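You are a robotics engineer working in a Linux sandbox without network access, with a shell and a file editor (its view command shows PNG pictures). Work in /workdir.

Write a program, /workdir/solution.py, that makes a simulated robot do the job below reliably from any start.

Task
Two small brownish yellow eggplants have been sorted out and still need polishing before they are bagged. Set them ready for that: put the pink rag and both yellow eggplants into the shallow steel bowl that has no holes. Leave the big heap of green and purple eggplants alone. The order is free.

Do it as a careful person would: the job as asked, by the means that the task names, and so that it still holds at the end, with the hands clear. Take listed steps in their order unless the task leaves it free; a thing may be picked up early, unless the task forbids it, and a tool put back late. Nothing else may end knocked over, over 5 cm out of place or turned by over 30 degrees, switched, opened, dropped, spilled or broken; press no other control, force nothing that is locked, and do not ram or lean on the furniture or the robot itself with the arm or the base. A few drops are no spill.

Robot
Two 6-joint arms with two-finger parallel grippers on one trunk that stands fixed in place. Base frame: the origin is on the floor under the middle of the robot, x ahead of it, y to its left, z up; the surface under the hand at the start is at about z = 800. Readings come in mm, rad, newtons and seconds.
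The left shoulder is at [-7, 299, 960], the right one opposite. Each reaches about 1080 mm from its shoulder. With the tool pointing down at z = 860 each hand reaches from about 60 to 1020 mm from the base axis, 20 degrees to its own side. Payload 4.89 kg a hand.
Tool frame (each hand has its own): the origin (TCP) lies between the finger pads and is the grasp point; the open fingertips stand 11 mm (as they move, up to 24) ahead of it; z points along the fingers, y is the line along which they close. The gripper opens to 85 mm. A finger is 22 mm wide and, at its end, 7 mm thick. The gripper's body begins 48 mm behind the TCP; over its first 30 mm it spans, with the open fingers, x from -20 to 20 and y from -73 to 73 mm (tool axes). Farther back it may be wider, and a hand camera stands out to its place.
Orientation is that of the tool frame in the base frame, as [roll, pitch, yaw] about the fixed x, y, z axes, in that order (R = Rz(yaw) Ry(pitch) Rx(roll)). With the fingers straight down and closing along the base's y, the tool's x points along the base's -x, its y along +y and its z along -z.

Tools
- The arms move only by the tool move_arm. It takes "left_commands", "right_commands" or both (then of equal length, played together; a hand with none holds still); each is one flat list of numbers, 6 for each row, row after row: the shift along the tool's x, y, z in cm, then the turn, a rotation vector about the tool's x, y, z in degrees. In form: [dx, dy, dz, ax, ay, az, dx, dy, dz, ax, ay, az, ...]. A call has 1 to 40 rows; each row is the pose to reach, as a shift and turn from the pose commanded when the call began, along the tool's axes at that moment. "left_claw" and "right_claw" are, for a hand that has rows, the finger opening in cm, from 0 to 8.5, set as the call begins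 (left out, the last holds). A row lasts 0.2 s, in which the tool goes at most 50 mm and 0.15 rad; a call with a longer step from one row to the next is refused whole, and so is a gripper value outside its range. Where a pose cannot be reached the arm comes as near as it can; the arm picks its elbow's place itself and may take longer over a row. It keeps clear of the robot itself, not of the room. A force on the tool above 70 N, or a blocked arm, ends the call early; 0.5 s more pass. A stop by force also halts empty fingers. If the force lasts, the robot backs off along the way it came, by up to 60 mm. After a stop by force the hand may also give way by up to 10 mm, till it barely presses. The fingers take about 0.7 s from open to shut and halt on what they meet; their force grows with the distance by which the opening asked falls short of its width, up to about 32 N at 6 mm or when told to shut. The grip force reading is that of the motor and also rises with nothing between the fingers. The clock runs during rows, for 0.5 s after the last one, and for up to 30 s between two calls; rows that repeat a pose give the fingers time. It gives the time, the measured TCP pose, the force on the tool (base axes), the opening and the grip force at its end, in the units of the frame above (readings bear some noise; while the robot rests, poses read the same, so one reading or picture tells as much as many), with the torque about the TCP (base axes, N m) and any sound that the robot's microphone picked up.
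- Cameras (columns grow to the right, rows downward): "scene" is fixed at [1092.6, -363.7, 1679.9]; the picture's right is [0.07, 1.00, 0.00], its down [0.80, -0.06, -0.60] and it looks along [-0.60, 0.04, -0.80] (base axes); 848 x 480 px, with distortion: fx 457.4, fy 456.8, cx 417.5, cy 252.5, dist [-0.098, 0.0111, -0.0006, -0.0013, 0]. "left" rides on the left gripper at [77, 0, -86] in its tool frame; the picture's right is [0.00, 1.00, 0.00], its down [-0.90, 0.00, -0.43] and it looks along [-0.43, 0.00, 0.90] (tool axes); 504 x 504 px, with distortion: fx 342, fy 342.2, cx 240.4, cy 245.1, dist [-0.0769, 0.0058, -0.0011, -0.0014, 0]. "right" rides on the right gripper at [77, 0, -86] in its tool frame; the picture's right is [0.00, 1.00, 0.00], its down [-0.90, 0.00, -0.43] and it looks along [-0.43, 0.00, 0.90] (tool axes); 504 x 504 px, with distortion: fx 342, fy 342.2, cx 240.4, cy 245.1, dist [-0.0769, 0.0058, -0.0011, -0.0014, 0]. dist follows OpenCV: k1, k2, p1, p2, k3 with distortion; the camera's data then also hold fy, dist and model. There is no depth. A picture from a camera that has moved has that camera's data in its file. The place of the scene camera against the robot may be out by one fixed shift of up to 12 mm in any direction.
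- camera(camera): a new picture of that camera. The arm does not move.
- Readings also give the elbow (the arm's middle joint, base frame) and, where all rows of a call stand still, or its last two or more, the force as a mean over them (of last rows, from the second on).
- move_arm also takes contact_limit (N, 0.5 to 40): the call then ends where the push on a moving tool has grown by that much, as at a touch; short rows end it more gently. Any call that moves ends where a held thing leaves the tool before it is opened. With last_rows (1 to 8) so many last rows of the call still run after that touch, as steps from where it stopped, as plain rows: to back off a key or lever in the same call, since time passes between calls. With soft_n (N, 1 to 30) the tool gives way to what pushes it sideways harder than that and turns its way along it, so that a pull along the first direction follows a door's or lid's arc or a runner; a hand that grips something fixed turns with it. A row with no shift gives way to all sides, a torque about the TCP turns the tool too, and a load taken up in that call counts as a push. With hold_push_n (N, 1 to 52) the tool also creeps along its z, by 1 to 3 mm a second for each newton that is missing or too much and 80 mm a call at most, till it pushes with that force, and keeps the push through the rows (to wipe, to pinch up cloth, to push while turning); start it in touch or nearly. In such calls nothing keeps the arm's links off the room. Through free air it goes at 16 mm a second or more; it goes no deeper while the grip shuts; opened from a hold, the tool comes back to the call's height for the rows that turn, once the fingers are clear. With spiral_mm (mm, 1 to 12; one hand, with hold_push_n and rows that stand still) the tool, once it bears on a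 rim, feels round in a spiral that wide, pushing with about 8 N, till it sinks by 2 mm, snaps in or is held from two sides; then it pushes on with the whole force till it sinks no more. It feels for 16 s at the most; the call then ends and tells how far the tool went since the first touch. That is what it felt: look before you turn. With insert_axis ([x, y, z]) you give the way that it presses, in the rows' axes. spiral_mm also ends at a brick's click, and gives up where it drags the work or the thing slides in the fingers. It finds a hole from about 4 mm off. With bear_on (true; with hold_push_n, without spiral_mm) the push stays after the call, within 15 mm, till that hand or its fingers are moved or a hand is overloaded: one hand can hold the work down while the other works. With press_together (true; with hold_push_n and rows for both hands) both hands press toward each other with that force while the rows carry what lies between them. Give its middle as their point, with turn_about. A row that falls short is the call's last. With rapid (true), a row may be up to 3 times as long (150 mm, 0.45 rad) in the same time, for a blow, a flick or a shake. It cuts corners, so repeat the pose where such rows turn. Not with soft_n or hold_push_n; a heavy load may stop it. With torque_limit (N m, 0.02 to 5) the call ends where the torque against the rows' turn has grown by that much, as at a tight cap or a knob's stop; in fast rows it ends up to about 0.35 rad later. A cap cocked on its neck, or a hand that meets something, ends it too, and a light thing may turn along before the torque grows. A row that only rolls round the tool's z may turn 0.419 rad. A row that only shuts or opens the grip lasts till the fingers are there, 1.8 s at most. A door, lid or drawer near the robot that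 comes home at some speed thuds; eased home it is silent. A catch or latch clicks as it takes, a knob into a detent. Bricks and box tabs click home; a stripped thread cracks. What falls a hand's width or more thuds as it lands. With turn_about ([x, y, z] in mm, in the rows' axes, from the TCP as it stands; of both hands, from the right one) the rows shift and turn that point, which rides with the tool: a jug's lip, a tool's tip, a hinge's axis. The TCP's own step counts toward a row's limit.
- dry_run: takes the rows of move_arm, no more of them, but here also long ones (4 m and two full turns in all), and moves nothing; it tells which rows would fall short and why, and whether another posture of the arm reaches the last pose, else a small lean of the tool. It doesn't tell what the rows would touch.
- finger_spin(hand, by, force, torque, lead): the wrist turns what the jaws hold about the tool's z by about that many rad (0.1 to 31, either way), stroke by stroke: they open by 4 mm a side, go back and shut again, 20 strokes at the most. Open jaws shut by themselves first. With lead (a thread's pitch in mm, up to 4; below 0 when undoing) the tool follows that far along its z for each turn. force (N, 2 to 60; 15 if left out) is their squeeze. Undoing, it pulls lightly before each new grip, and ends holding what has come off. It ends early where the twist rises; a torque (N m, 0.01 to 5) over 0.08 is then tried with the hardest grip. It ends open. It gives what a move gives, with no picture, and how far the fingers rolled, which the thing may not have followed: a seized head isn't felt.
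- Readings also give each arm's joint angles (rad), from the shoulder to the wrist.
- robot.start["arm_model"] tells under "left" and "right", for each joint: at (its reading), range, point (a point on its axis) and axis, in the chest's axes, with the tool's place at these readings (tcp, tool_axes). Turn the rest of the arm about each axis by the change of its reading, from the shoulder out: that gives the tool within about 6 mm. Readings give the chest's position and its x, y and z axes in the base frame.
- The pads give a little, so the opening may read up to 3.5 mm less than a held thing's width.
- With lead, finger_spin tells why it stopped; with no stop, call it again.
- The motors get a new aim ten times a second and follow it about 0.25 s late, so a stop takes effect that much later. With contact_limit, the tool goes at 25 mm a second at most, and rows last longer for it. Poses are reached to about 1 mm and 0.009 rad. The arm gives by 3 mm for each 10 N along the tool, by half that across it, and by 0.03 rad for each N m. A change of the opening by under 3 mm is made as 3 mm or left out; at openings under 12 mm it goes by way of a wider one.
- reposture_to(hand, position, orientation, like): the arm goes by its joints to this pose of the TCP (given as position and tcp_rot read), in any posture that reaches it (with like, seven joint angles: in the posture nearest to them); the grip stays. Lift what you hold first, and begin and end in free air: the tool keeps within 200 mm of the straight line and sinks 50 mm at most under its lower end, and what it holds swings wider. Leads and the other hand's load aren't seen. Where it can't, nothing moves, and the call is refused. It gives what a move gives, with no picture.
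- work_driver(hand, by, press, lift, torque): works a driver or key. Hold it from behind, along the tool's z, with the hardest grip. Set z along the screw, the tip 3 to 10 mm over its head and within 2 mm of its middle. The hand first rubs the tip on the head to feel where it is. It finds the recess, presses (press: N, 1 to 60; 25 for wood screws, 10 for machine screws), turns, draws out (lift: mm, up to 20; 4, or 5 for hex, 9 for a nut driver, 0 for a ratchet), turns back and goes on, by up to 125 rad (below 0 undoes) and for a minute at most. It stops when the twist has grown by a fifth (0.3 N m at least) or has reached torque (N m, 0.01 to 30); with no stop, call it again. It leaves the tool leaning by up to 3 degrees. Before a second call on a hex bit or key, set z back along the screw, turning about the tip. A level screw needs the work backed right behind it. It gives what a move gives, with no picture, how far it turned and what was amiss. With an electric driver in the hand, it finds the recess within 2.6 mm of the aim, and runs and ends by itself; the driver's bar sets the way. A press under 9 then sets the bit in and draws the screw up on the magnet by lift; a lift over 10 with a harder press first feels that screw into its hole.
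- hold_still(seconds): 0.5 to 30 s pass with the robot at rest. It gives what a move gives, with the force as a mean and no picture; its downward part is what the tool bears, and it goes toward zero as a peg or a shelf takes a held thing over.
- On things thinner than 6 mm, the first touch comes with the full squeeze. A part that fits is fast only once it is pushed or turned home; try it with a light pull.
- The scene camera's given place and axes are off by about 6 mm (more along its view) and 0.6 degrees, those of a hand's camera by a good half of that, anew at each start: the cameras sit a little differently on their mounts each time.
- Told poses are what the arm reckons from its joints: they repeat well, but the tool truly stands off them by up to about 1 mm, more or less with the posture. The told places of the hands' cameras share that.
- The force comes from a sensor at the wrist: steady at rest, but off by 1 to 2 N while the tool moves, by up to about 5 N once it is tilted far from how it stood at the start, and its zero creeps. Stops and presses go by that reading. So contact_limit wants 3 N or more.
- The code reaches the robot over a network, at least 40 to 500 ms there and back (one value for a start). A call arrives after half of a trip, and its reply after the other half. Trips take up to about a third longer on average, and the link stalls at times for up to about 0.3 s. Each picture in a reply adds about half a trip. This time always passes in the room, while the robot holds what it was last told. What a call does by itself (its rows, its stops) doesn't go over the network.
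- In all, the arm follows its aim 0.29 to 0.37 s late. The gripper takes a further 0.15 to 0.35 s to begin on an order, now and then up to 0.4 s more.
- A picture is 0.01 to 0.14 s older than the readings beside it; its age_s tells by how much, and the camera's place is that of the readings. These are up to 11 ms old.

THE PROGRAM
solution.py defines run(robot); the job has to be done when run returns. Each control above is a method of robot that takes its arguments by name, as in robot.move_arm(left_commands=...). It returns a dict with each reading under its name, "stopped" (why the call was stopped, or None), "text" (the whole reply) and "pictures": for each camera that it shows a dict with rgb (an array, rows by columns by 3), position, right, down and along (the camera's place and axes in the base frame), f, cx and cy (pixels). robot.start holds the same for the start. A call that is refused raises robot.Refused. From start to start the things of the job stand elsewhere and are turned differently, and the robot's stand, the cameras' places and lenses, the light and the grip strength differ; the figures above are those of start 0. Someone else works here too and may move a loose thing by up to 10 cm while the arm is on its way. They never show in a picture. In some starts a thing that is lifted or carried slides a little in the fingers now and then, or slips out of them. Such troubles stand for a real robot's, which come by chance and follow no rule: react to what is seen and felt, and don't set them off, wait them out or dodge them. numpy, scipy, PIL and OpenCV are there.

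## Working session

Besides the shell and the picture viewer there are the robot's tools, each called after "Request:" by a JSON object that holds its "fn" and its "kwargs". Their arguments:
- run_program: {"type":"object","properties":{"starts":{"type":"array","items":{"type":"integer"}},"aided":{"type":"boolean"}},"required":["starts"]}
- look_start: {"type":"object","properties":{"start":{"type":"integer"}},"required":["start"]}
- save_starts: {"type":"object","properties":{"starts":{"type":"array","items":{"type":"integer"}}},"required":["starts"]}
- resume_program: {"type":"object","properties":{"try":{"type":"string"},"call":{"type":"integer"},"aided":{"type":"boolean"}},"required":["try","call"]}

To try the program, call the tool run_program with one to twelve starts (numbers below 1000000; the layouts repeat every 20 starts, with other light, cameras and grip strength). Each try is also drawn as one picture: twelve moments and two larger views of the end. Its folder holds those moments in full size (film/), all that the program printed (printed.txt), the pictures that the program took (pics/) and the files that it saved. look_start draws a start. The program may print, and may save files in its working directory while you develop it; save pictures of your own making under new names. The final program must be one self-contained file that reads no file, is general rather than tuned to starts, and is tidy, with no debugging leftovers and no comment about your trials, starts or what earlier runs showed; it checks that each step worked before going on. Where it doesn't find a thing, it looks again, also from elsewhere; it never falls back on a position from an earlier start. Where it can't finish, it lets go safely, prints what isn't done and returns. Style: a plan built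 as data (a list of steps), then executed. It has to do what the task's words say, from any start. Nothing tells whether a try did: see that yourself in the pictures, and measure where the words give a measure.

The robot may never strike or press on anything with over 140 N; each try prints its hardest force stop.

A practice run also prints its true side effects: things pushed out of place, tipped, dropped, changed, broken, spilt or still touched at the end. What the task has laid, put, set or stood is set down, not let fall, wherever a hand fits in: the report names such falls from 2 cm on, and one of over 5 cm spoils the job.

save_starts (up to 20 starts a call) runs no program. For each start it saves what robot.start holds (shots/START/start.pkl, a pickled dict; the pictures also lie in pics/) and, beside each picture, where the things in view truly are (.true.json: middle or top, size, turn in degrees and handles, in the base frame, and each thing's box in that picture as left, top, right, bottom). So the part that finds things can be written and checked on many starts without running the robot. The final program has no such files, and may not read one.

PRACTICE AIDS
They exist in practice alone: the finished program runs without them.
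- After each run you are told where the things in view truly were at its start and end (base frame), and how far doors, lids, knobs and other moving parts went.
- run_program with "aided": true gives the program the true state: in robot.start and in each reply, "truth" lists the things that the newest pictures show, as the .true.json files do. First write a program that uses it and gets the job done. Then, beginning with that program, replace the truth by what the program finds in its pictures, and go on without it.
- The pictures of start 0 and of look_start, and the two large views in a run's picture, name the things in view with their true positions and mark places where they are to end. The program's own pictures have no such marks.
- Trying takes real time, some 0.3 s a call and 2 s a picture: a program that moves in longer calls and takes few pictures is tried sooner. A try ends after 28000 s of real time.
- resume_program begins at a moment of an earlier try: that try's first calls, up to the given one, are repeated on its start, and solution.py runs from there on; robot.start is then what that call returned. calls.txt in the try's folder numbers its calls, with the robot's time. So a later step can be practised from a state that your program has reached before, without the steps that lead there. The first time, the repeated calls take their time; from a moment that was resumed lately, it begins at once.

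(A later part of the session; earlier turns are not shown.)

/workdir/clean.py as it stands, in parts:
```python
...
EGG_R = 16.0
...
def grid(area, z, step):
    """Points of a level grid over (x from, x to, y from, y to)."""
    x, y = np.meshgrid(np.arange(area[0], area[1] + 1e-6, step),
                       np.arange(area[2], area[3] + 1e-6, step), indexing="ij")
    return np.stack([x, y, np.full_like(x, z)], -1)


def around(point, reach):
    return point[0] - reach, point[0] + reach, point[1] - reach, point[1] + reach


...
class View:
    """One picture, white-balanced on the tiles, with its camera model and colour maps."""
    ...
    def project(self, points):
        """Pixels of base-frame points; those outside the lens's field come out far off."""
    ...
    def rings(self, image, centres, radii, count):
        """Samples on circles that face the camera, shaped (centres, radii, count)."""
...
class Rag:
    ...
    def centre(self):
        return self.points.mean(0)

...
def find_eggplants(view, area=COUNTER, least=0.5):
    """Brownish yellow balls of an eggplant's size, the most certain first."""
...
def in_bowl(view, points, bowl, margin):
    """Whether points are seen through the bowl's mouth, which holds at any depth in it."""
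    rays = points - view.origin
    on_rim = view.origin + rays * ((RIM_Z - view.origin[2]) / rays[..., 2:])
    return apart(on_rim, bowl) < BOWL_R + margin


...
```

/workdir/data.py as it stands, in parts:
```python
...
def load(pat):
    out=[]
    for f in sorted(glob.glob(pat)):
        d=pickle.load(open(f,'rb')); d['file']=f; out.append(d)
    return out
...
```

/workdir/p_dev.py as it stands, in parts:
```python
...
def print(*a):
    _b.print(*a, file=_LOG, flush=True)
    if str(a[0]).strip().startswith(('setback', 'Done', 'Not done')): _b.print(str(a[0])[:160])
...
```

Request:
{"fn": "run_program", "kwargs": {"starts": [20,22,24,31,32,33,34,35,36,38,39,43]}}

```text
start 20: the program ran to its end; ended at 151 s after 109 calls; force stops 0; side effects: none; picture: runs/007_start20/film.png
truly, at the start (base frame, mm): pink rag middle [865.0, -529.0, 809.0], its own corners [[798.0, -493.0, 801.0], [803.0, -587.0, 801.0], [948.0, -554.0, 801.0], [936.0, -461.0, 801.0]], 46% lying open; scale bowl middle [316.0, -432.0, 822.0], turned 90.0 degrees; eggplant middle [432.0, -78.0, 859.0], turned -90.0 degrees; eggplant middle [292.0, -637.0, 827.0], turned 76.0 degrees; sponge middle [430.0, -80.0, 816.0]; dotted cloth middle [531.0, -902.0, 837.0], its own corners [[396.0, -772.0, 801.0], [411.0, -1017.0, 801.0], [658.0, -1037.0, 801.0], [658.0, -760.0, 801.0]], 55% lying open; weathered board middle [748.0, -627.0, 808.0], turned -95.0 degrees; clear bag middle [810.0, 0.0, 860.0], its own corners [[705.0, 92.0, 854.0], [668.0, -6.0, 858.0], [919.0, -89.0, 864.0], [948.0, 17.0, 861.0]], 95% lying open; clear bag middle [808.0, 39.0, 854.0], its own corners [[663.0, 60.0, 856.0], [692.0, -48.0, 857.0], [951.0, 18.0, 854.0], [922.0, 123.0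, 838.0]], 99% lying open; cardboard box middle [816.0, 3.0, 868.0], turned -90.0 degrees; welded bag block middle [825.0, -15.0, 842.0], turned -88.0 degrees
truly, at the end (base frame, mm): pink rag middle [318.0, -424.0, 814.0], its own corners [[267.0, -388.0, 805.0], [251.0, -439.0, 805.0], [373.0, -445.0, 805.0], [347.0, -359.0, 816.0]], 40% lying open; scale bowl middle [316.0, -432.0, 822.0], turned 90.0 degrees; eggplant middle [297.0, -461.0, 825.0], turned -82.0 degrees; eggplant middle [285.0, -425.0, 832.0], turned 79.0 degrees; sponge middle [430.0, -80.0, 816.0]
Done: the rag and both eggplants are in the bowl.

start 22: the program ran to its end; ended at 163 s after 117 calls; force stops 0; side effects: none; picture: runs/007_start22/film.png
truly, at the start (base frame, mm): pink rag middle [865.0, -479.0, 809.0], its own corners [[798.0, -444.0, 801.0], [803.0, -537.0, 801.0], [948.0, -504.0, 801.0], [936.0, -411.0, 801.0]], 46% lying open; scale bowl middle [469.0, -376.0, 822.0], turned -57.0 degrees; eggplant middle [432.0, -28.0, 859.0], turned -90.0 degrees; eggplant middle [304.0, -537.0, 827.0], turned 96.0 degrees; sponge middle [430.0, -30.0, 816.0]; weathered board middle [748.0, -577.0, 808.0], turned -95.0 degrees; dotted cloth middle [531.0, -853.0, 837.0], its own corners [[396.0, -722.0, 801.0], [410.0, -967.0, 801.0], [658.0, -987.0, 801.0], [658.0, -710.0, 801.0]], 55% lying open
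truly, at the end (base frame, mm): pink rag middle [470.0, -392.0, 815.0], its own corners [[419.0, -389.0, 805.0], [447.0, -438.0, 805.0], [501.0, -409.0, 805.0], [461.0, -330.0, 812.0]], 29% lying open; scale bowl middle [469.0, -376.0, 822.0], turned -57.0 degrees; eggplant middle [493.0, -380.0, 834.0], turned -89.0 degrees; eggplant middle [438.0, -370.0, 831.0], turned 92.0 degrees; sponge middle [430.0, -30.0, 816.0]; weathered board middle [748.0, -577.0, 808.0], turned -95.0 degrees
  setback: the eggplant is not to be seen in the bowl
Done: the rag and both eggplants are in the bowl.

start 24: the program ran to its end; ended at 157 s after 105 calls; force stops 0; side effects: none; picture: runs/007_start24/film.png
truly, at the start (base frame, mm): pink rag middle [915.0, -479.0, 809.0], its own corners [[848.0, -444.0, 801.0], [853.0, -537.0, 801.0], [998.0, -504.0, 801.0], [986.0, -411.0, 801.0]], 46% lying open; scale bowl middle [437.0, -364.0, 822.0], turned 104.0 degrees; eggplant middle [482.0, -28.0, 859.0], turned -90.0 degrees; eggplant middle [584.0, -579.0, 827.0], turned -1.0 degrees; sponge middle [480.0, -30.0, 816.0]; clear bag middle [860.0, 50.0, 860.0], its own corners [[755.0, 142.0, 854.0], [718.0, 44.0, 858.0], [969.0, -39.0, 864.0], [998.0, 67.0, 861.0]], 95% lying open; clear bag middle [858.0, 89.0, 854.0], its own corners [[713.0, 110.0, 856.0], [742.0, 1.0, 857.0], [1001.0, 68.0, 854.0], [972.0, 172.0, 838.0]], 99% lying open; cardboard box middle [866.0, 53.0, 868.0], turned -90.0 degrees; welded bag block middle [875.0, 34.0, 842.0], turned -89.0 degrees; clear bag middle [901.0, 1.0, 858.0], its own corners [[770.0, 64.0, 856.0], [764.0, -47.0, 856.0], [1026.0, -55.0, 876.0], [1034.0, 41.0, 858.0]], 97% lying open; welded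 bag block middle [871.0, 32.0, 818.0], turned -90.0 degrees; clear bag middle [920.0, 52.0, 857.0], its own corners [[790.0, -13.0, 861.0], [875.0, -82.0, 862.0], [1043.0, 116.0, 868.0], [963.0, 172.0, 859.0]], 96% lying open; clear bag middle [928.0, 63.0, 872.0], its own corners [[807.0, 116.0, 862.0], [801.0, 7.0, 860.0], [1045.0, 23.0, 871.0], [1041.0, 123.0, 867.0]], 87% lying open; clear bag middle [939.0, 42.0, 864.0], its own corners [[799.0, 39.0, 865.0], [842.0, -60.0, 865.0], [1049.0, 51.0, 893.0], [1031.0, 143.0, 860.0]], 89% lying open
truly, at the end (base frame, mm): pink rag middle [439.0, -375.0, 814.0], its own corners [[400.0, -323.0, 806.0], [393.0, -408.0, 805.0], [484.0, -406.0, 807.0], [500.0, -328.0, 812.0]], 33% lying open; scale bowl middle [437.0, -364.0, 822.0], turned 104.0 degrees; eggplant middle [461.0, -385.0, 836.0], turned -91.0 degrees; eggplant middle [408.0, -357.0, 833.0], turned 5.0 degrees; sponge middle [480.0, -30.0, 816.0]
Done: the rag and both eggplants are in the bowl.

start 31: the program ran to its end; ended at 165 s after 105 calls; force stops 0; side effects: none; picture: runs/007_start31/film.png
truly, at the start (base frame, mm): pink rag middle [915.0, -529.0, 809.0], its own corners [[848.0, -494.0, 801.0], [853.0, -587.0, 801.0], [998.0, -554.0, 801.0], [986.0, -461.0, 801.0]], 46% lying open; scale bowl middle [495.0, -358.0, 822.0], turned 5.0 degrees; eggplant middle [482.0, -78.0, 859.0], turned -90.0 degrees; eggplant middle [534.0, -513.0, 827.0], turned -43.0 degrees; sponge middle [480.0, -80.0, 816.0]; clear bag middle [860.0, 0.0, 860.0], its own corners [[755.0, 92.0, 854.0], [718.0, -6.0, 858.0], [969.0, -89.0, 864.0], [998.0, 17.0, 861.0]], 95% lying open; clear bag middle [858.0, 39.0, 854.0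], its own corners [[713.0, 60.0, 856.0], [742.0, -49.0, 857.0], [1001.0, 18.0, 854.0], [972.0, 122.0, 838.0]], 99% lying open; cardboard box middle [866.0, 3.0, 868.0], turned -90.0 degrees; welded bag block middle [875.0, -16.0, 842.0], turned -89.0 degrees; welded bag block middle [871.0, -18.0, 818.0], turned -90.0 degrees; clear bag middle [901.0, -49.0, 858.0], its own corners [[770.0, 14.0, 856.0], [764.0, -97.0, 856.0], [1026.0, -105.0, 876.0], [1034.0, -9.0, 858.0]], 97% lying open; clear bag middle [928.0, 13.0, 872.0], its own corners [[807.0, 66.0, 862.0], [801.0, -43.0, 860.0], [1045.0, -27.0, 871.0], [1041.0, 73.0, 867.0]], 87% lying open; clear bag middle [920.0, 2.0, 857.0], its own corners [[790.0, -63.0, 861.0], [875.0, -132.0, 862.0], [1043.0, 66.0, 868.0], [963.0, 122.0, 859.0]], 96% lying open; clear bag middle [939.0, -8.0, 864.0], its own corners [[799.0, -11.0, 865.0], [842.0, -110.0, 865.0], [1049.0, 1.0, 893.0], [1031.0, 93.0, 860.0]], 89% lying open
truly, at the end (base frame, mm): pink rag middle [502.0, -367.0, 816.0], its own corners [[449.0, -321.0, 805.0], [484.0, -441.0, 822.0], [542.0, -404.0, 807.0], [528.0, -285.0, 819.0]], 39% lying open; scale bowl middle [495.0, -358.0, 822.0], turned 5.0 degrees; eggplant middle [491.0, -365.0, 824.0], turned -59.0 degrees; eggplant middle [464.0, -365.0, 832.0], turned -1.0 degrees; sponge middle [480.0, -80.0, 816.0]; weathered board middle [798.0, -627.0, 808.0], turned -95.0 degrees
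Done: the rag and both eggplants are in the bowl.

start 32: the program ran to its end; ended at 177 s after 105 calls; force stops 0; side effects: none; picture: runs/007_start32/film.png
truly, at the start (base frame, mm): pink rag middle [915.0, -479.0, 809.0], its own corners [[848.0, -443.0, 801.0], [853.0, -537.0, 801.0], [998.0, -504.0, 801.0], [986.0, -411.0, 801.0]], 46% lying open; scale bowl middle [368.0, -300.0, 822.0], turned 2.0 degrees; eggplant middle [482.0, -28.0, 859.0], turned -90.0 degrees; eggplant middle [527.0, -566.0, 827.0], turned 8.0 degrees; sponge middle [480.0, -30.0, 816.0]; clear bag middle [860.0, 50.0, 860.0], its own corners [[755.0, 142.0, 854.0], [718.0, 44.0, 858.0], [969.0, -39.0, 864.0], [998.0, 67.0, 861.0]], 95% lying open; clear bag middle [858.0, 89.0, 854.0], its own corners [[713.0, 110.0, 856.0], [742.0, 2.0, 857.0], [1001.0, 68.0, 854.0], [972.0, 173.0, 838.0]], 99% lying open; dotted cloth middle [581.0, -852.0, 837.0], its own corners [[446.0, -722.0, 801.0], [461.0, -967.0, 801.0], [708.0, -987.0, 801.0], [708.0, -710.0, 801.0]], 55% lying open; cardboard box middle [866.0, 53.0, 868.0], turned -90.0 degrees; welded bag block middle [875.0, 35.0, 842.0], turned -88.0 degrees; clear bag middle [901.0, 1.0, 858.0], its own corners [[770.0, 64.0, 856.0], [764.0, -47.0, 856.0], [1027.0, -55.0, 876.0], [1034.0, 41.0, 858.0]], 97% lying open; welded bag block middle [871.0, 33.0, 818.0], turned -90.0 degrees
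truly, at the end (base frame, mm): pink rag middle [369.0, -312.0, 814.0], its own corners [[307.0, -272.0, 805.0], [326.0, -367.0, 816.0], [397.0, -369.0, 823.0], [397.0, -272.0, 806.0]], 38% lying open; scale bowl middle [368.0, -300.0, 822.0], turned 2.0 degrees; eggplant middle [407.0, -314.0, 830.0], turned -76.0 degrees; eggplant middle [345.0, -303.0, 832.0], turned 2.0 degrees; sponge middle [480.0, -30.0, 816.0]
Done: the rag and both eggplants are in the bowl.

start 33: the program ran to its end; ended at 164 s after 105 calls; force stops 0; side effects: none; picture: runs/007_start33/film.png
truly, at the start (base frame, mm): pink rag middle [865.0, -479.0, 809.0], its own corners [[798.0, -444.0, 801.0], [803.0, -537.0, 801.0], [948.0, -504.0, 801.0], [936.0, -411.0, 801.0]], 46% lying open; scale bowl middle [330.0, -233.0, 822.0], turned 5.0 degrees; eggplant middle [432.0, -28.0, 859.0], turned -90.0 degrees; eggplant middle [318.0, -582.0, 827.0], turned -155.0 degrees; sponge middle [430.0, -30.0, 816.0]; clear bag middle [810.0, 50.0, 860.0], its own corners [[705.0, 142.0, 854.0], [668.0, 44.0, 858.0], [919.0, -39.0, 864.0], [948.0, 67.0, 861.0]], 95% lying open; clear bag middle [808.0, 89.0, 854.0], its own corners [[663.0, 110.0, 856.0], [692.0, 1.0, 857.0], [951.0, 68.0, 854.0], [922.0, 172.0, 838.0]], 99% lying open; cardboard box middle [816.0, 53.0, 868.0], turned -90.0 degrees
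truly, at the end (base frame, mm): pink rag middle [330.0, -256.0, 816.0], its own corners [[288.0, -250.0, 807.0], [273.0, -282.0, 814.0], [400.0, -276.0, 823.0], [380.0, -185.0, 810.0]], 30% lying open; scale bowl middle [330.0, -233.0, 822.0], turned 5.0 degrees; eggplant middle [353.0, -196.0, 830.0], turned -62.0 degrees; eggplant middle [293.0, -221.0, 831.0], turned -154.0 degrees; sponge middle [430.0, -30.0, 816.0]
truly, parts that move: left low cupboard door turns from 0 (shut) to 108 (open) degrees: 0 at the start, 0 to 0 on the way, 0 at the end
Done: the rag and both eggplants are in the bowl.

start 34: the program ran to its end; ended at 143 s after 105 calls; force stops 0; side effects: none; picture: runs/007_start34/film.png
truly, at the start (base frame, mm): pink rag middle [915.0, -479.0, 809.0], its own corners [[848.0, -443.0, 801.0], [853.0, -537.0, 801.0], [998.0, -504.0, 801.0], [986.0, -411.0, 801.0]], 46% lying open; scale bowl middle [384.0, -258.0, 822.0], turned 78.0 degrees; eggplant middle [482.0, -28.0, 859.0], turned -90.0 degrees; eggplant middle [465.0, -554.0, 827.0], turned -92.0 degrees; sponge middle [480.0, -30.0, 816.0]; dotted cloth middle [581.0, -852.0, 837.0], its own corners [[446.0, -722.0, 801.0], [461.0, -967.0, 801.0], [708.0, -987.0, 801.0], [708.0, -710.0, 801.0]], 55% lying open; weathered board middle [798.0, -577.0, 808.0], turned -95.0 degrees; knotted bag middle [801.0, -823.0, 838.0], turned -99.0 degrees; knotted bag middle [812.0, -834.0, 896.0], turned -84.0 degrees
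truly, at the end (base frame, mm): pink rag middle [384.0, -234.0, 815.0], its own corners [[337.0, -210.0, 816.0], [329.0, -241.0, 805.0], [429.0, -248.0, 805.0], [403.0, -186.0, 813.0]], 27% lying open; scale bowl middle [384.0, -258.0, 822.0], turned 78.0 degrees; eggplant middle [383.0, -231.0, 836.0], turned -91.0 degrees; eggplant middle [348.0, -272.0, 829.0], turned -64.0 degrees; sponge middle [480.0, -30.0, 816.0]
Done: the rag and both eggplants are in the bowl.

start 35: the program ran to its end; ended at 139 s after 105 calls; force stops 0; side effects: none; picture: runs/007_start35/film.png
truly, at the start (base frame, mm): pink rag middle [865.0, -479.0, 809.0], its own corners [[798.0, -444.0, 801.0], [803.0, -537.0, 801.0], [948.0, -504.0, 801.0], [936.0, -411.0, 801.0]], 46% lying open; scale bowl middle [508.0, -215.0, 822.0], turned -101.0 degrees; eggplant middle [432.0, -28.0, 859.0], turned -90.0 degrees; eggplant middle [442.0, -515.0, 827.0], turned -1.0 degrees; sponge middle [430.0, -30.0, 816.0]; dotted cloth middle [531.0, -853.0, 837.0], its own corners [[396.0, -722.0, 801.0], [410.0, -967.0, 801.0], [658.0, -987.0, 801.0], [658.0, -710.0, 801.0]], 55% lying open; clear bag middle [810.0, 50.0, 860.0], its own corners [[705.0, 142.0, 854.0], [668.0, 44.0, 858.0], [919.0, -39.0, 864.0], [948.0, 67.0, 861.0]], 95% lying open
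truly, at the end (base frame, mm): pink rag middle [513.0, -215.0, 815.0], its own corners [[449.0, -185.0, 805.0], [449.0, -246.0, 805.0], [548.0, -265.0, 807.0], [578.0, -165.0, 830.0]], 39% lying open; scale bowl middle [508.0, -215.0, 822.0], turned -101.0 degrees; eggplant middle [500.0, -209.0, 827.0], turned -71.0 degrees; eggplant middle [481.0, -217.0, 832.0], turned -1.0 degrees; sponge middle [430.0, -30.0, 816.0]; clear bag middle [810.0, 50.0, 860.0], its own corners [[705.0, 142.0, 854.0], [668.0, 44.0, 858.0], [919.0, -39.0, 864.0], [948.0, 67.0, 861.0]], 95% lying open; clear bag middle [851.0, 1.0, 858.0], its own corners [[720.0, 64.0, 856.0], [714.0, -47.0, 856.0], [976.0, -55.0, 876.0], [984.0, 41.0, 858.0]], 97% lying open; welded bag block middle [825.0, 34.0, 842.0], turned -89.0 degrees; cardboard box middle [816.0, 53.0, 868.0], turned -90.0 degrees; welded bag block middle [821.0, 32.0, 818.0], turned -90.0 degrees; eggplant middle [884.0, -331.0, 818.0], turned -106.0 degrees
Done: the rag and both eggplants are in the bowl.

start 36: the program ran to its end; ended at 134 s after 105 calls; force stops 0; side effects: none; picture: runs/007_start36/film.png
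truly, at the start (base frame, mm): pink rag middle [915.0, -429.0, 809.0], its own corners [[848.0, -394.0, 801.0], [853.0, -487.0, 801.0], [998.0, -454.0, 801.0], [986.0, -361.0, 801.0]], 46% lying open; scale bowl middle [585.0, -343.0, 822.0], turned -3.0 degrees; eggplant middle [482.0, 22.0, 859.0], turned -90.0 degrees; eggplant middle [450.0, -438.0, 827.0], turned -97.0 degrees; sponge middle [480.0, 20.0, 816.0]; weathered board middle [798.0, -527.0, 808.0], turned -95.0 degrees; dotted cloth middle [581.0, -803.0, 837.0], its own corners [[446.0, -672.0, 801.0], [460.0, -917.0, 801.0], [708.0, -937.0, 801.0], [708.0, -660.0, 801.0]], 55% lying open; knotted bag middle [811.0, -784.0, 896.0], turned -84.0 degrees; knotted bag middle [801.0, -773.0, 838.0], turned -99.0 degrees; knotted bag middle [862.0, -694.0, 822.0], turned -91.0 degrees; knotted bag middle [885.0, -773.0, 879.0], turned -88.0 degrees; knotted bag middle [910.0, -808.0, 901.0], turned -93.0 degrees
truly, at the end (base frame, mm): pink rag middle [584.0, -348.0, 813.0], its own corners [[523.0, -326.0, 805.0], [532.0, -382.0, 805.0], [647.0, -355.0, 805.0], [609.0, -307.0, 806.0]], 37% lying open; scale bowl middle [585.0, -343.0, 822.0], turned -3.0 degrees; eggplant middle [587.0, -343.0, 831.0], turned -89.0 degrees; eggplant middle [558.0, -356.0, 832.0], turned -96.0 degrees; weathered board middle [798.0, -527.0, 808.0], turned -95.0 degrees; eggplant middle [934.0, -281.0, 818.0], turned -106.0 degrees; sponge middle [480.0, 20.0, 816.0]; eggplant middle [992.0, -315.0, 823.0], turned 99.0 degrees
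Done: the rag and both eggplants are in the bowl.

start 38: the program ran to its end; ended at 146 s after 105 calls; force stops 0; side effects: none; picture: runs/007_start38/film.png
truly, at the start (base frame, mm): pink rag middle [915.0, -429.0, 809.0], its own corners [[848.0, -393.0, 801.0], [853.0, -487.0, 801.0], [998.0, -454.0, 801.0], [986.0, -361.0, 801.0]], 46% lying open; scale bowl middle [582.0, -416.0, 822.0], turned 101.0 degrees; eggplant middle [482.0, 22.0, 859.0], turned -90.0 degrees; eggplant middle [312.0, -299.0, 827.0], turned -129.0 degrees; sponge middle [480.0, 20.0, 816.0]
truly, at the end (base frame, mm): pink rag middle [587.0, -391.0, 814.0], its own corners [[529.0, -372.0, 819.0], [538.0, -406.0, 806.0], [627.0, -432.0, 805.0], [642.0, -361.0, 821.0]], 25% lying open; scale bowl middle [582.0, -416.0, 822.0], turned 101.0 degrees; eggplant middle [608.0, -399.0, 835.0], turned -87.0 degrees; eggplant middle [561.0, -430.0, 829.0], turned -122.0 degrees; weathered board middle [798.0, -527.0, 808.0], turned -95.0 degrees; dotted cloth middle [581.0, -802.0, 837.0], its own corners [[446.0, -672.0, 801.0], [461.0, -917.0, 801.0], [708.0, -937.0, 801.0], [708.0, -660.0, 801.0]], 55% lying open; eggplant middle [934.0, -281.0, 818.0], turned -106.0 degrees; eggplant middle [964.0, -530.0, 819.0], turned 11.0 degrees; knotted bag middle [862.0, -693.0, 822.0], turned -91.0 degrees; knotted bag middle [801.0, -773.0, 838.0], turned -99.0 degrees
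truly, parts that move: right low cupboard door turns from 0 (shut) to 108 (open) degrees: 0 at the start, 0 to 0 on the way, 0 at the end
Done: the rag and both eggplants are in the bowl.

start 39: the program ran to its end; ended at 137 s after 105 calls; force stops 0; side effects: none; picture: runs/007_start39/film.png
truly, at the start (base frame, mm): pink rag middle [865.0, -479.0, 809.0], its own corners [[798.0, -443.0, 801.0], [803.0, -537.0, 801.0], [948.0, -504.0, 801.0], [936.0, -411.0, 801.0]], 46% lying open; scale bowl middle [517.0, -271.0, 822.0], turned 148.0 degrees; eggplant middle [432.0, -28.0, 859.0], turned -90.0 degrees; eggplant middle [288.0, -253.0, 827.0], turned 94.0 degrees; sponge middle [430.0, -30.0, 816.0]
truly, at the end (base frame, mm): pink rag middle [521.0, -265.0, 814.0], its own corners [[464.0, -224.0, 811.0], [479.0, -279.0, 805.0], [570.0, -294.0, 805.0], [552.0, -208.0, 827.0]], 41% lying open; scale bowl middle [517.0, -271.0, 822.0], turned 148.0 degrees; eggplant middle [538.0, -258.0, 833.0], turned -85.0 degrees; eggplant middle [489.0, -274.0, 832.0], turned 89.0 degrees; sponge middle [430.0, -30.0, 816.0]; eggplant middle [884.0, -331.0, 818.0], turned -106.0 degrees; weathered board middle [748.0, -577.0, 808.0], turned -95.0 degrees
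Done: the rag and both eggplants are in the bowl.

start 43: the program ran to its end; ended at 157 s after 118 calls; force stops 0; side effects: none; picture: runs/007_start43/film.png
truly, at the start (base frame, mm): pink rag middle [865.0, -429.0, 809.0], its own corners [[798.0, -394.0, 801.0], [803.0, -487.0, 801.0], [948.0, -454.0, 801.0], [936.0, -361.0, 801.0]], 46% lying open; scale bowl middle [510.0, -143.0, 822.0], turned -180.0 degrees; eggplant middle [432.0, 22.0, 859.0], turned -90.0 degrees; eggplant middle [241.0, -385.0, 827.0], turned 34.0 degrees; sponge middle [430.0, 20.0, 816.0]; clear bag middle [810.0, 100.0, 860.0], its own corners [[705.0, 192.0, 854.0], [668.0, 94.0, 858.0], [919.0, 11.0, 864.0], [948.0, 117.0, 861.0]], 95% lying open; clear bag middle [851.0, 51.0, 858.0], its own corners [[720.0, 114.0, 856.0], [714.0, 3.0, 856.0], [977.0, -5.0, 876.0], [984.0, 91.0, 858.0]], 97% lying open; welded bag block middle [825.0, 84.0, 842.0], turned -89.0 degrees; cardboard box middle [816.0, 103.0, 868.0], turned -90.0 degrees; clear bag middle [808.0, 139.0, 854.0], its own corners [[663.0, 160.0, 856.0], [692.0, 51.0, 857.0], [951.0, 118.0, 854.0], [922.0, 222.0, 838.0]], 99% lying open; welded bag block middle [821.0, 82.0, 818.0], turned -90.0 degrees; weathered board middle [748.0, -527.0, 808.0], turned -95.0 degrees; clear bag middle [870.0, 102.0, 857.0], its own corners [[740.0, 37.0, 861.0], [825.0, -32.0, 862.0], [993.0, 166.0, 868.0], [913.0, 222.0, 859.0]], 96% lying open; clear bag middle [878.0, 113.0, 872.0], its own corners [[757.0, 166.0, 862.0], [751.0, 57.0, 860.0], [995.0, 73.0, 871.0], [991.0, 173.0, 867.0]], 87% lying open; clear bag middle [889.0, 92.0, 864.0], its own corners [[749.0, 89.0, 865.0], [792.0, -10.0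, 865.0], [999.0, 101.0, 893.0], [981.0, 193.0, 860.0]], 89% lying open; dotted cloth middle [531.0, -803.0, 837.0], its own corners [[396.0, -672.0, 801.0], [410.0, -917.0, 801.0], [658.0, -937.0, 801.0], [658.0, -660.0, 801.0]], 55% lying open
truly, at the end (base frame, mm): pink rag middle [509.0, -132.0, 814.0], its own corners [[460.0, -100.0, 808.0], [469.0, -110.0, 805.0], [572.0, -121.0, 805.0], [540.0, -93.0, 805.0]], 27% lying open; scale bowl middle [510.0, -143.0, 822.0], turned -180.0 degrees; eggplant middle [515.0, -196.0, 821.0], turned -88.0 degrees; eggplant middle [472.0, -131.0, 832.0], turned 40.0 degrees; sponge middle [430.0, 20.0, 816.0]; clear bag middle [810.0, 100.0, 860.0], its own corners [[705.0, 192.0, 854.0], [668.0, 94.0, 858.0], [919.0, 11.0, 864.0], [948.0, 117.0, 861.0]], 95% lying open; clear bag middle [851.0, 51.0, 858.0], its own corners [[720.0, 114.0, 856.0], [714.0, 3.0, 856.0], [977.0, -5.0, 876.0], [984.0, 91.0, 858.0]], 97% lying open; welded bag block middle [825.0, 84.0, 842.0], turned -89.0 degrees; cardboard box middle [816.0, 103.0, 868.0], turned -90.0 degrees; welded bag block middle [821.0, 82.0, 818.0], turned -90.0 degrees; clear bag middle [808.0, 139.0, 854.0], its own corners [[663.0, 160.0, 856.0], [692.0, 51.0, 857.0], [951.0, 118.0, 854.0], [922.0, 222.0, 838.0]], 99% lying open; eggplant middle [884.0, -281.0, 818.0], turned -106.0 degrees
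truly, parts that move: right low cupboard door turns from 0 (shut) to 108 (open) degrees: 0 at the start, 0 to 0 on the way, 0 at the end
Done: the rag and both eggplants are in the bowl.
```

```bash
cd /workdir && cat > fin.py <<'EOF'
import sys, glob, pickle, cv2, numpy as np
out=[]
for d in sorted(sum((glob.glob(g) for g in sys.argv[2:]), [])):
    fs=sorted(glob.glob(d+'/d*.pkl'))
    if fs: im=np.ascontiguousarray(pickle.load(open(fs[-1],'rb'))['pic']['rgb'])
    else:
        fs=sorted(glob.glob(d+'/pics/*right.png')); im=np.ascontiguousarray(cv2.imread(fs[-1])[...,::-1])
    im=im[10:330,80:400].copy()
    cv2.putText(im,d.split('_')[-1],(4,18),0,0.6,(255,0,0),2); out.append(im)
while len(out)%4: out.append(np.zeros_like(out[0]))
cv2.imwrite(sys.argv[1],np.vstack([np.hstack(out[i:i+4]) for i in range(0,len(out),4)])[...,::-1])
EOF
python fin.py v/fin.png 'runs/007_*'; for s in 22 31 35 36; do echo == $s; grep -A12 "^set it" runs/007_start$s/log.txt | grep -E "inspect|contact|setback" | cut -c1-190; done
```

```text
== 22
    87.4 [440.3, -372.2, 831.0] F [-0.1, -0.2, 0.4] w 29.7 7.3 {'contact_limit': 4} stopped in row 14 (right hand): the force on the tool changed by as much as was asked; the commanded pose 
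  * inspect_bowl {'bowl': [470.0, -372.0, 843.0], 'rag': [864.4, -475.9, 812.0], 'rin': np.True_, 'ins': [[438.7, -371.1, 822.0]], 'out': [[432.1, -30.1, 868.5]], 'heap': 295}
  setback: the eggplant is not to be seen in the bowl
    142.1 [493.8, -387.1, 835.0] F [-0.7, 0.5, 1.2] w 30.9 10.5 {'contact_limit': 4} stopped in row 13 (right hand): the force on the tool changed by as much as was asked; the commanded pose
  * inspect_bowl {'bowl': [472.0, -374.0, 843.0], 'rag': None, 'rin': np.True_, 'ins': [[439.2, -370.5, 822.0], [492.0, -383.5, 822.0]], 'out': [], 'heap': 583}
== 31
    97.9 [468.1, -359.9, 831.6] F [0.6, 0.3, 1.4] w 29.5 4.8 {'contact_limit': 4} stopped in row 14 (right hand): the force on the tool changed by as much as was asked; the commanded pose no
  * inspect_bowl {'bowl': [496.0, -360.0, 843.0], 'rag': [912.7, -528.7, 812.0], 'rin': np.True_, 'ins': [[464.7, -369.8, 822.0]], 'out': [[478.4, -83.5, 868.5]], 'heap': 280}
    141.4 [507.5, -337.7, 834.4] F [0.8, 0.5, 0.0] w 30.7 7.1 {'contact_limit': 4} stopped in row 13 (right hand): the force on the tool changed by as much as was asked; the commanded pose n
  * inspect_bowl {'bowl': [496.0, -360.0, 843.0], 'rag': [912.7, -528.7, 812.0], 'rin': np.True_, 'ins': [[465.2, -366.8, 822.0], [497.1, -358.2, 822.0]], 'out': [], 'heap': 280}
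== 35
    85.3 [478.4, -218.3, 830.9] F [0.9, -0.1, 1.0] w 29.2 6.6 {'contact_limit': 4} stopped in row 14 (right hand): the force on the tool changed by as much as was asked; the commanded pose n
  * inspect_bowl {'bowl': [508.0, -216.0, 843.0], 'rag': [860.8, -478.2, 812.0], 'rin': np.True_, 'ins': [[479.6, -220.5, 822.0]], 'out': [[430.7, -36.7, 868.5]], 'heap': 264}
    119.5 [523.7, -201.4, 831.8] F [0.3, 0.4, 0.8] w 30.8 8.9 {'contact_limit': 4} stopped in row 13 (right hand): the force on the tool changed by as much as was asked; the commanded pose n
  * inspect_bowl {'bowl': [508.0, -216.0, 843.0], 'rag': [860.8, -478.2, 812.0], 'rin': np.True_, 'ins': [[479.6, -220.0, 822.0], [510.9, -206.3, 822.0]], 'out': [], 'heap': 264}
== 36
    79.5 [555.9, -349.6, 831.1] F [0.1, 0.3, 2.6] w 29.7 7.3 {'contact_limit': 4} stopped in row 14 (right hand): the force on the tool changed by as much as was asked; the commanded pose no
  * inspect_bowl {'bowl': [584.0, -350.0, 843.0], 'rag': [911.8, -434.4, 812.0], 'rin': np.True_, 'ins': [[557.6, -359.4, 822.0]], 'out': [[478.4, 5.7, 868.5]], 'heap': 259}
    115.2 [602.7, -333.5, 832.6] F [-0.8, 0.5, 2.7] w 30.7 10.6 {'contact_limit': 4} stopped in row 14 (right hand): the force on the tool changed by as much as was asked; the commanded pose
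  * inspect_bowl {'bowl': [584.0, -350.0, 843.0], 'rag': [911.8, -434.4, 812.0], 'rin': np.True_, 'ins': [[557.5, -359.8, 822.0], [591.3, -347.4, 822.0]], 'out': [], 'heap': 259}
```

View /workdir/v/fin.png

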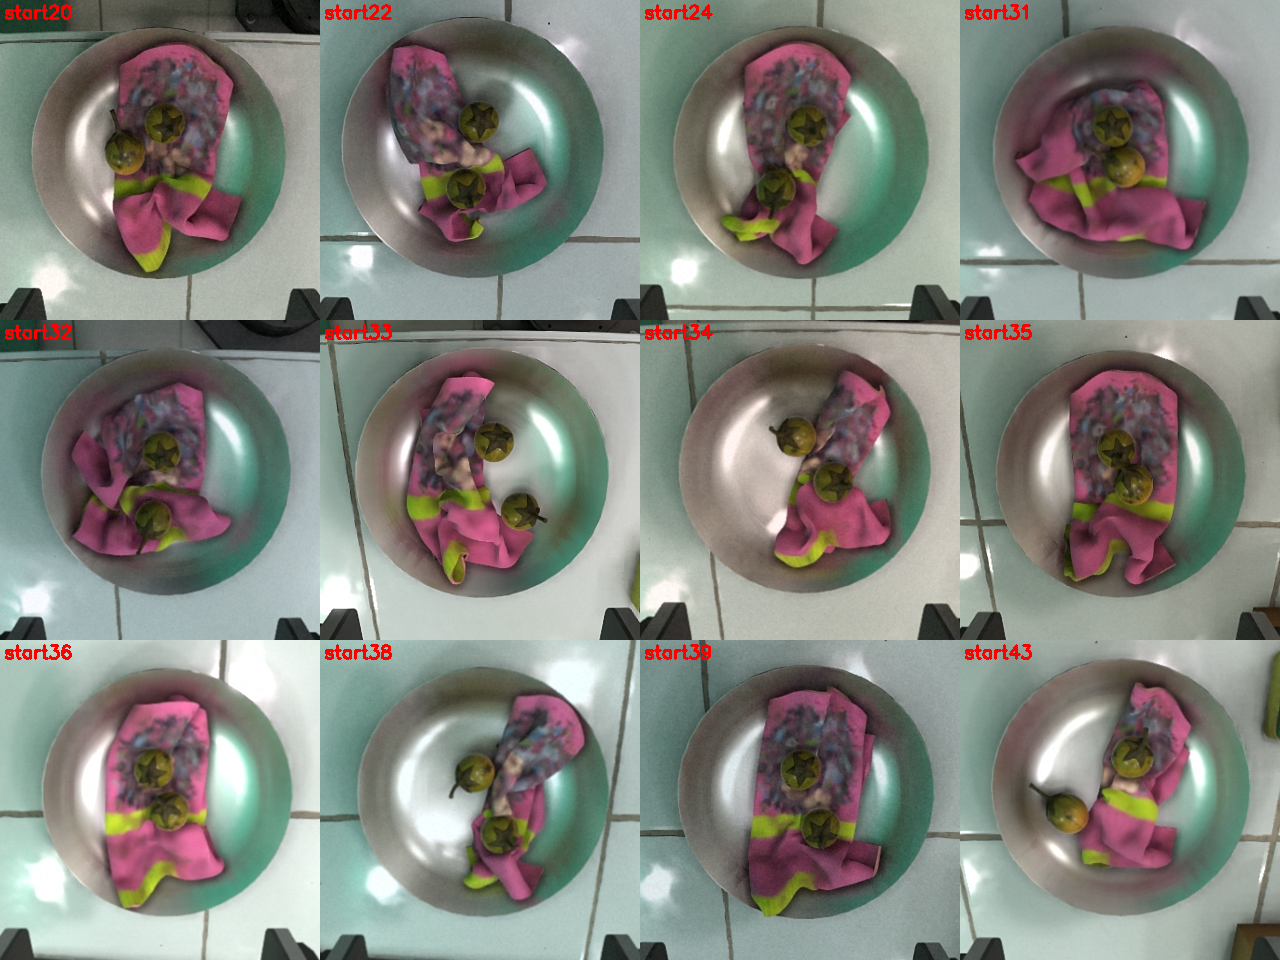

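```bash
cd /workdir && for d in runs/007_start*; do echo -n "$d "; grep -E "right_claw': 2.7}" $d/log.txt | sed "s/^ *[0-9.]* \(\[[^]]*\]\).* w \([0-9.]*\) \([0-9.]*\) .*/\1 \2\/\3N/" | tr '\n' ' '; grep hold_push $d/log.txt | sed "s/^ *[0-9.]* \(\[[^]]*\]\).*/rag \1/"; done
cat > t3.py <<'EOF'
import glob, pickle, re, numpy as np, cv2
from clean import *
tiles=[]
for d in sorted(glob.glob('runs/00[5-9]_start*')):
    L=open(d+'/log.txt').read().split('\n'); n=0; sets=0
    for l in L:
        if l.startswith('set it'): sets+=1
        m=re.match(r'  pic (\d+)',l)
        if m: n=int(m[1])
        if '* inspect_bowl' in l:
            bowl=np.array(eval(re.search(r"'bowl': (\[[^]]*\])",l)[1]))
            p=pickle.load(open(f'{d}/d{n:03d}.pkl','rb'))['pic']; v=View(p)
            E=[e for e in find_eggplants(v,around(bowl,200),0.4) if in_bowl(v,e.centre,bowl,-6)]
            def f(e):
                g=lambda im: np.nanmedian(v.rings(im,e.centre[None],EGG_R*np.array([.4,.6,.8]),24))
                return f"{e.score:.2f}(l{g(v.light):.2f} rg{g(v.red_green):.2f} gb{g(v.green_blue):.2f})"
            if len(E)!=sets or any(e.score<0.72 for e in E): print(d[5:],n,sets,[f(e) for e in E])
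EOF
python t3.py
```

```text
runs/007_start20 [293.2, -639.4, 826.7] 30.4/5.4N [432.1, -78.1, 861.1] 30.8/8.8N rag [857.0, -527.9, 826.7]
runs/007_start22 [306.4, -539.2, 827.3] 30.0/7.0N [431.8, -28.3, 860.9] 30.9/10.1N rag [860.9, -477.6, 826.4]
runs/007_start24 [581.3, -579.2, 826.9] 29.6/4.6N [481.4, -27.1, 860.1] 30.9/8.2N rag [907.4, -480.6, 826.3]
runs/007_start31 [530.4, -513.0, 827.5] 29.5/3.8N [480.3, -78.7, 860.6] 30.7/7.3N rag [915.6, -526.2, 826.9]
runs/007_start32 [526.6, -570.1, 827.2] 30.4/6.5N [482.9, -29.5, 860.2] 30.7/9.1N rag [916.6, -475.2, 826.7]
runs/007_start33 [320.1, -581.0, 827.4] 29.6/10.2N [431.7, -29.5, 860.8] 30.4/14.8N rag [862.3, -475.3, 826.9]
runs/007_start34 [463.4, -553.1, 826.7] 30.0/5.4N [482.7, -28.9, 859.4] 30.7/7.8N rag [908.5, -476.8, 826.7]
runs/007_start35 [438.7, -516.9, 827.0] 29.2/7.3N [429.7, -28.4, 859.1] 30.8/9.2N rag [861.2, -482.4, 826.5]
runs/007_start36 [447.7, -436.2, 826.9] 29.7/6.8N [481.2, 20.9, 858.2] 30.7/10.0N rag [914.6, -429.4, 826.9]
runs/007_start38 [309.8, -296.1, 826.0] 29.9/10.5N [480.0, 22.3, 857.9] 30.8/11.5N rag [911.4, -424.1, 826.8]
runs/007_start39 [289.8, -253.6, 827.2] 29.6/7.2N [430.0, -27.6, 861.3] 30.8/9.2N rag [861.5, -480.6, 826.8]
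runs/007_start43 [244.2, -388.0, 826.8] 29.9/8.8N [432.7, 21.1, 860.1] 30.8/12.1N rag [861.5, -421.2, 826.3]
005_start17 15 1 ['0.97(l0.30 rg0.05 gb0.24)', '0.53(l0.56 rg0.02 gb0.26)']
005_start17 22 2 ['1.00(l0.29 rg0.06 gb0.24)', '0.81(l0.25 rg0.06 gb0.23)', '0.50(l0.62 rg0.01 gb0.28)', '0.46(l0.69 rg0.01 gb0.21)']
005_start17 26 2 ['1.00(l0.29 rg0.06 gb0.22)', '0.81(l0.26 rg0.06 gb0.22)', '0.48(l0.65 rg0.01 gb0.28)', '0.43(l0.72 rg0.01 gb0.21)']
005_start3 8 0 ['0.40(l0.52 rg0.03 gb0.17)']
005_start3 15 1 ['0.98(l0.36 rg0.06 gb0.22)', '0.41(l0.50 rg-0.03 gb0.28)']
005_start7 8 0 ['0.45(l0.61 rg0.06 gb0.22)']
005_start7 22 2 ['0.89(l0.58 rg0.11 gb0.23)', '0.41(l0.28 rg0.10 gb0.11)', '0.40(l0.63 rg0.03 gb0.16)']
005_start7 26 2 ['0.87(l0.58 rg0.10 gb0.22)', '0.43(l0.30 rg0.10 gb0.11)']
006_start21 8 0 ['0.87(l0.54 rg0.01 gb0.26)']
006_start21 15 1 ['0.88(l0.29 rg0.07 gb0.21)', '0.84(l0.52 rg0.01 gb0.26)']
006_start21 22 2 ['0.93(l0.30 rg0.07 gb0.20)', '0.80(l0.27 rg0.05 gb0.15)', '0.65(l0.52 rg0.05 gb0.23)']
006_start21 26 2 ['0.99(l0.25 rg0.05 gb0.19)', '0.92(l0.32 rg0.07 gb0.20)', '0.64(l0.51 rg0.04 gb0.24)']
006_start25 8 0 ['0.50(l0.65 rg0.00 gb0.26)', '0.42(l0.67 rg0.05 gb0.25)']
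006_start25 15 1 ['1.00(l0.35 rg0.07 gb0.21)', '0.55(l0.64 rg0.01 gb0.25)']
006_start25 22 2 ['0.84(l0.51 rg0.09 gb0.24)', '0.71(l0.55 rg0.13 gb0.21)', '0.66(l0.60 rg-0.01 gb0.27)', '0.41(l0.56 rg0.04 gb0.12)']
006_start25 26 2 ['0.85(l0.52 rg0.09 gb0.23)', '0.71(l0.57 rg0.13 gb0.21)', '0.66(l0.59 rg-0.01 gb0.27)']
006_start26 8 0 ['0.55(l0.46 rg0.01 gb0.28)']
006_start26 15 1 ['0.92(l0.46 rg0.08 gb0.22)', '0.43(l0.41 rg0.06 gb0.18)']
006_start26 22 2 ['0.90(l0.47 rg0.07 gb0.22)', '0.77(l0.45 rg0.09 gb0.22)', '0.46(l0.44 rg0.09 gb0.15)']
006_start28 15 1 ['0.90(l0.27 rg0.06 gb0.21)', '0.65(l0.50 rg0.01 gb0.28)']
006_start28 22 2 ['0.96(l0.25 rg0.05 gb0.21)', '0.87(l0.28 rg0.06 gb0.22)', '0.62(l0.56 rg-0.03 gb0.31)']
006_start28 26 2 ['0.95(l0.24 rg0.05 gb0.22)', '0.90(l0.27 rg0.06 gb0.21)', '0.63(l0.56 rg-0.03 gb0.31)']
006_start29 22 2 ['1.00(l0.31 rg0.07 gb0.19)', '0.87(l0.27 rg0.07 gb0.21)', '0.58(l0.51 rg0.06 gb0.17)']
006_start29 26 2 ['0.99(l0.32 rg0.07 gb0.20)', '0.89(l0.27 rg0.06 gb0.21)', '0.55(l0.51 rg0.05 gb0.16)']
006_start30 22 2 ['0.99(l0.25 rg0.06 gb0.21)', '0.90(l0.59 rg0.11 gb0.22)', '0.48(l0.43 rg0.03 gb0.07)']
006_start30 26 2 ['0.99(l0.25 rg0.07 gb0.21)', '0.90(l0.59 rg0.11 gb0.22)', '0.50(l0.41 rg0.03 gb0.08)']
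007_start20 8 0 ['0.47(l0.52 rg0.10 gb0.14)']
007_start20 15 1 ['0.98(l0.27 rg0.05 gb0.22)', '0.50(l0.53 rg0.04 gb0.23)']
007_start20 22 2 ['0.98(l0.26 rg0.05 gb0.21)', '0.91(l0.35 rg0.07 gb0.22)', '0.46(l0.68 rg0.01 gb0.25)', '0.42(l0.53 rg0.01 gb0.27)']
007_start20 26 2 ['0.98(l0.26 rg0.06 gb0.21)', '0.91(l0.33 rg0.07 gb0.22)', '0.48(l0.67 rg0.01 gb0.25)', '0.45(l0.54 rg0.01 gb0.27)']
007_start22 8 0 ['0.60(l0.56 rg0.01 gb0.26)']
007_start22 15 1 ['1.00(l0.28 rg0.07 gb0.20)', '0.50(l0.58 rg-0.00 gb0.27)', '0.44(l0.65 rg0.01 gb0.25)']
007_start22 19 1 ['1.00(l0.30 rg0.07 gb0.20)', '0.48(l0.61 rg0.02 gb0.26)', '0.42(l0.67 rg0.03 gb0.24)']
007_start24 22 2 ['1.00(l0.27 rg0.06 gb0.24)', '0.90(l0.23 rg0.05 gb0.21)', '0.41(l0.55 rg0.02 gb0.20)']
007_start24 26 2 ['1.00(l0.27 rg0.05 gb0.24)', '0.89(l0.24 rg0.05 gb0.21)', '0.41(l0.55 rg0.02 gb0.19)']
007_start31 8 0 ['0.44(l0.55 rg0.04 gb0.27)']
007_start31 15 1 ['0.97(l0.28 rg0.07 gb0.21)', '0.44(l0.49 rg0.05 gb0.25)']
007_start31 22 2 ['0.84(l0.28 rg0.07 gb0.22)', '0.63(l0.39 rg0.10 gb0.21)', '0.49(l0.48 rg0.05 gb0.27)']
007_start31 26 2 ['0.84(l0.27 rg0.07 gb0.21)', '0.62(l0.39 rg0.09 gb0.21)', '0.48(l0.48 rg0.05 gb0.26)']
007_start32 22 2 ['1.00(l0.27 rg0.07 gb0.22)', '0.82(l0.28 rg0.06 gb0.22)', '0.43(l0.37 rg0.06 gb0.21)']
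007_start32 26 2 ['1.00(l0.26 rg0.06 gb0.23)', '0.80(l0.28 rg0.06 gb0.22)', '0.43(l0.37 rg0.06 gb0.22)']
007_start33 8 0 ['0.63(l0.50 rg-0.03 gb0.34)', '0.53(l0.52 rg0.05 gb0.27)']
007_start33 15 1 ['1.00(l0.28 rg0.07 gb0.19)', '0.66(l0.46 rg-0.03 gb0.33)', '0.49(l0.53 rg0.06 gb0.21)']
007_start33 22 2 ['1.00(l0.28 rg0.07 gb0.20)', '0.98(l0.27 rg0.05 gb0.22)', '0.64(l0.52 rg0.05 gb0.27)', '0.60(l0.53 rg-0.01 gb0.30)', '0.45(l0.53 rg0.01 gb0.29)']
007_start33 26 2 ['1.00(l0.27 rg0.07 gb0.19)', '0.97(l0.28 rg0.05 gb0.21)', '0.61(l0.53 rg0.06 gb0.24)', '0.57(l0.54 rg-0.02 gb0.30)', '0.49(l0.54 rg0.01 gb0.29)', '0.41(l0.39 rg0.03 gb0.07)']
007_start35 8 0 ['0.50(l0.48 rg0.03 gb0.26)']
007_start35 15 1 ['1.00(l0.31 rg0.07 gb0.23)', '0.43(l0.48 rg0.04 gb0.15)']
007_start35 22 2 ['0.85(l0.32 rg0.07 gb0.22)', '0.66(l0.44 rg0.08 gb0.21)']
007_start35 26 2 ['0.85(l0.31 rg0.07 gb0.23)', '0.65(l0.43 rg0.08 gb0.22)']
007_start36 15 1 ['1.00(l0.35 rg0.08 gb0.20)', '0.46(l0.65 rg0.03 gb0.24)']
007_start36 22 2 ['0.97(l0.33 rg0.08 gb0.20)', '0.85(l0.37 rg0.09 gb0.18)', '0.51(l0.61 rg0.04 gb0.24)']
007_start36 26 2 ['0.97(l0.32 rg0.08 gb0.21)', '0.85(l0.35 rg0.08 gb0.18)', '0.52(l0.57 rg0.04 gb0.24)', '0.41(l0.57 rg0.04 gb0.18)']
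007_start38 22 2 ['0.99(l0.40 rg0.08 gb0.19)', '0.79(l0.31 rg0.05 gb0.22)', '0.44(l0.57 rg0.02 gb0.16)']
007_start38 26 2 ['0.99(l0.38 rg0.07 gb0.19)', '0.79(l0.32 rg0.06 gb0.22)', '0.45(l0.57 rg0.02 gb0.15)']
007_start39 8 0 ['0.55(l0.53 rg0.03 gb0.28)', '0.43(l0.58 rg0.05 gb0.13)']
007_start39 15 1 ['0.97(l0.29 rg0.06 gb0.23)', '0.52(l0.59 rg0.02 gb0.26)', '0.44(l0.60 rg0.04 gb0.21)']
007_start39 22 2 ['0.97(l0.29 rg0.05 gb0.24)', '0.80(l0.28 rg0.07 gb0.24)', '0.60(l0.55 rg0.03 gb0.23)', '0.45(l0.55 rg0.02 gb0.27)']
007_start39 26 2 ['0.97(l0.30 rg0.06 gb0.23)', '0.81(l0.28 rg0.07 gb0.23)', '0.57(l0.58 rg0.03 gb0.23)']
```

```bash
cd /workdir && cat > t4.py <<'EOF'
import glob, pickle, re, numpy as np, cv2, sys
from clean import *
import matplotlib; matplotlib.use('Agg'); import matplotlib.pyplot as plt
A=[];B=[]
for d in sorted(glob.glob('runs/00[56]_start*')):
    for n in (8,15,22,26,1,2,9,10,16,17):
        try: r=pickle.load(open(f'{d}/d{n:03d}.pkl','rb'))
        except: continue
        v=View(r['pic'])
        m=v.yellow>0.5
        eg=np.zeros(m.shape,np.uint8); big=eg.copy(); rag=eg.copy()
        for t in r['truth']:
            c=np.array(t['centre'],float)
            if t['name']=='eggplant' and c[0]<860:
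                p=v.project(c-[0,0,8]); s=v.focal[0]*16/np.linalg.norm(c-v.origin)
                if abs(p).max()<2000: cv2.circle(eg,tuple(int(x) for x in p),int(s*0.9),1,-1); cv2.circle(big,tuple(int(x) for x in p),int(s*2),1,-1)
            if t['name']=='pink rag' and c[0]<700:
                p=v.project(c); s=v.focal[0]*85/np.linalg.norm(c-v.origin)
                if abs(p).max()<2000: cv2.circle(rag,tuple(int(x) for x in p),int(s),1,-1)
        F=np.stack([v.light,v.red_green,v.green_blue],-1)
        A.append(F[m&(eg>0)][::7]); B.append(F[m&(rag>0)&(big==0)][::5])
A=np.vstack(A);B=np.vstack(B)
fig,ax=plt.subplots(1,2,figsize=(12,5))
for X,c in ((A,'r'),(B,'b')):
    ax[0].plot(X[:,0],X[:,1]/X[:,2],c+',',alpha=.6); ax[1].plot(X[:,0],X[:,2],c+',',alpha=.6)
ax[0].set_ylim(-.5,1.2); ax[0].grid(); ax[1].grid(); plt.tight_layout(); plt.savefig('v/sc.png',dpi=90)
r=pickle.load(open('runs/005_start7/d026.pkl','rb'))['pic']['rgb']; cv2.imwrite('v/a.png',np.asarray(r)[10:330,80:400,::-1])
EOF
python t4.py; grep inspect_bowl runs/005_start7/log.txt | cut -c1-180; tail -2 runs/005_start7/log.txt | cut -c1-180
```

```text
  * inspect_bowl {'bowl': [534.0, -194.0, 843.0], 'rag': None, 'rin': False, 'ins': [], 'out': [], 'heap': 263}
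  * inspect_bowl {'bowl': [534.0, -194.0, 843.0], 'rag': [853.2, -471.7, 812.0], 'rin': np.True_, 'ins': [], 'out': [[337.7, -235.1, 804.0], [422.4, -31.7, 868.5]], 'heap': 263}
  * inspect_bowl {'bowl': [534.0, -194.0, 843.0], 'rag': [853.2, -471.7, 812.0], 'rin': np.True_, 'ins': [[501.6, -196.8, 822.0]], 'out': [[422.4, -31.7, 868.5]], 'heap': 263}
  * inspect_bowl {'bowl': [534.0, -194.0, 843.0], 'rag': [853.2, -471.7, 812.0], 'rin': np.True_, 'ins': [[540.4, -151.4, 822.0], [487.1, -205.4, 822.0]], 'out': [], 'heap': 263}
  * inspect_bowl {'bowl': [534.0, -194.0, 843.0], 'rag': None, 'rin': np.True_, 'ins': [[540.3, -150.3, 822.0], [487.4, -204.8, 822.0]], 'out': [], 'heap': 522}
  * survey {'bowl': [534.0, -194.0, 843.0], 'rag': None, 'rin': np.True_, 'ins': [[540.3, -150.3, 822.0], [487.4, -204.8, 822.0]], 'out': [], 'heap': 522}
Done: the rag and both eggplants are in the bowl.Traceback (most recent call last):
  File "/workdir/t4.py", line 3, in <module>
    import matplotlib; matplotlib.use('Agg'); import matplotlib.pyplot as plt
    ^^^^^^^^^^^^^^^^^
ModuleNotFoundError: No module named 'matplotlib'
```

View /workdir/v/sc.png

```text
The path /workdir/v/sc.png does not exist. Please provide a valid path.
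```

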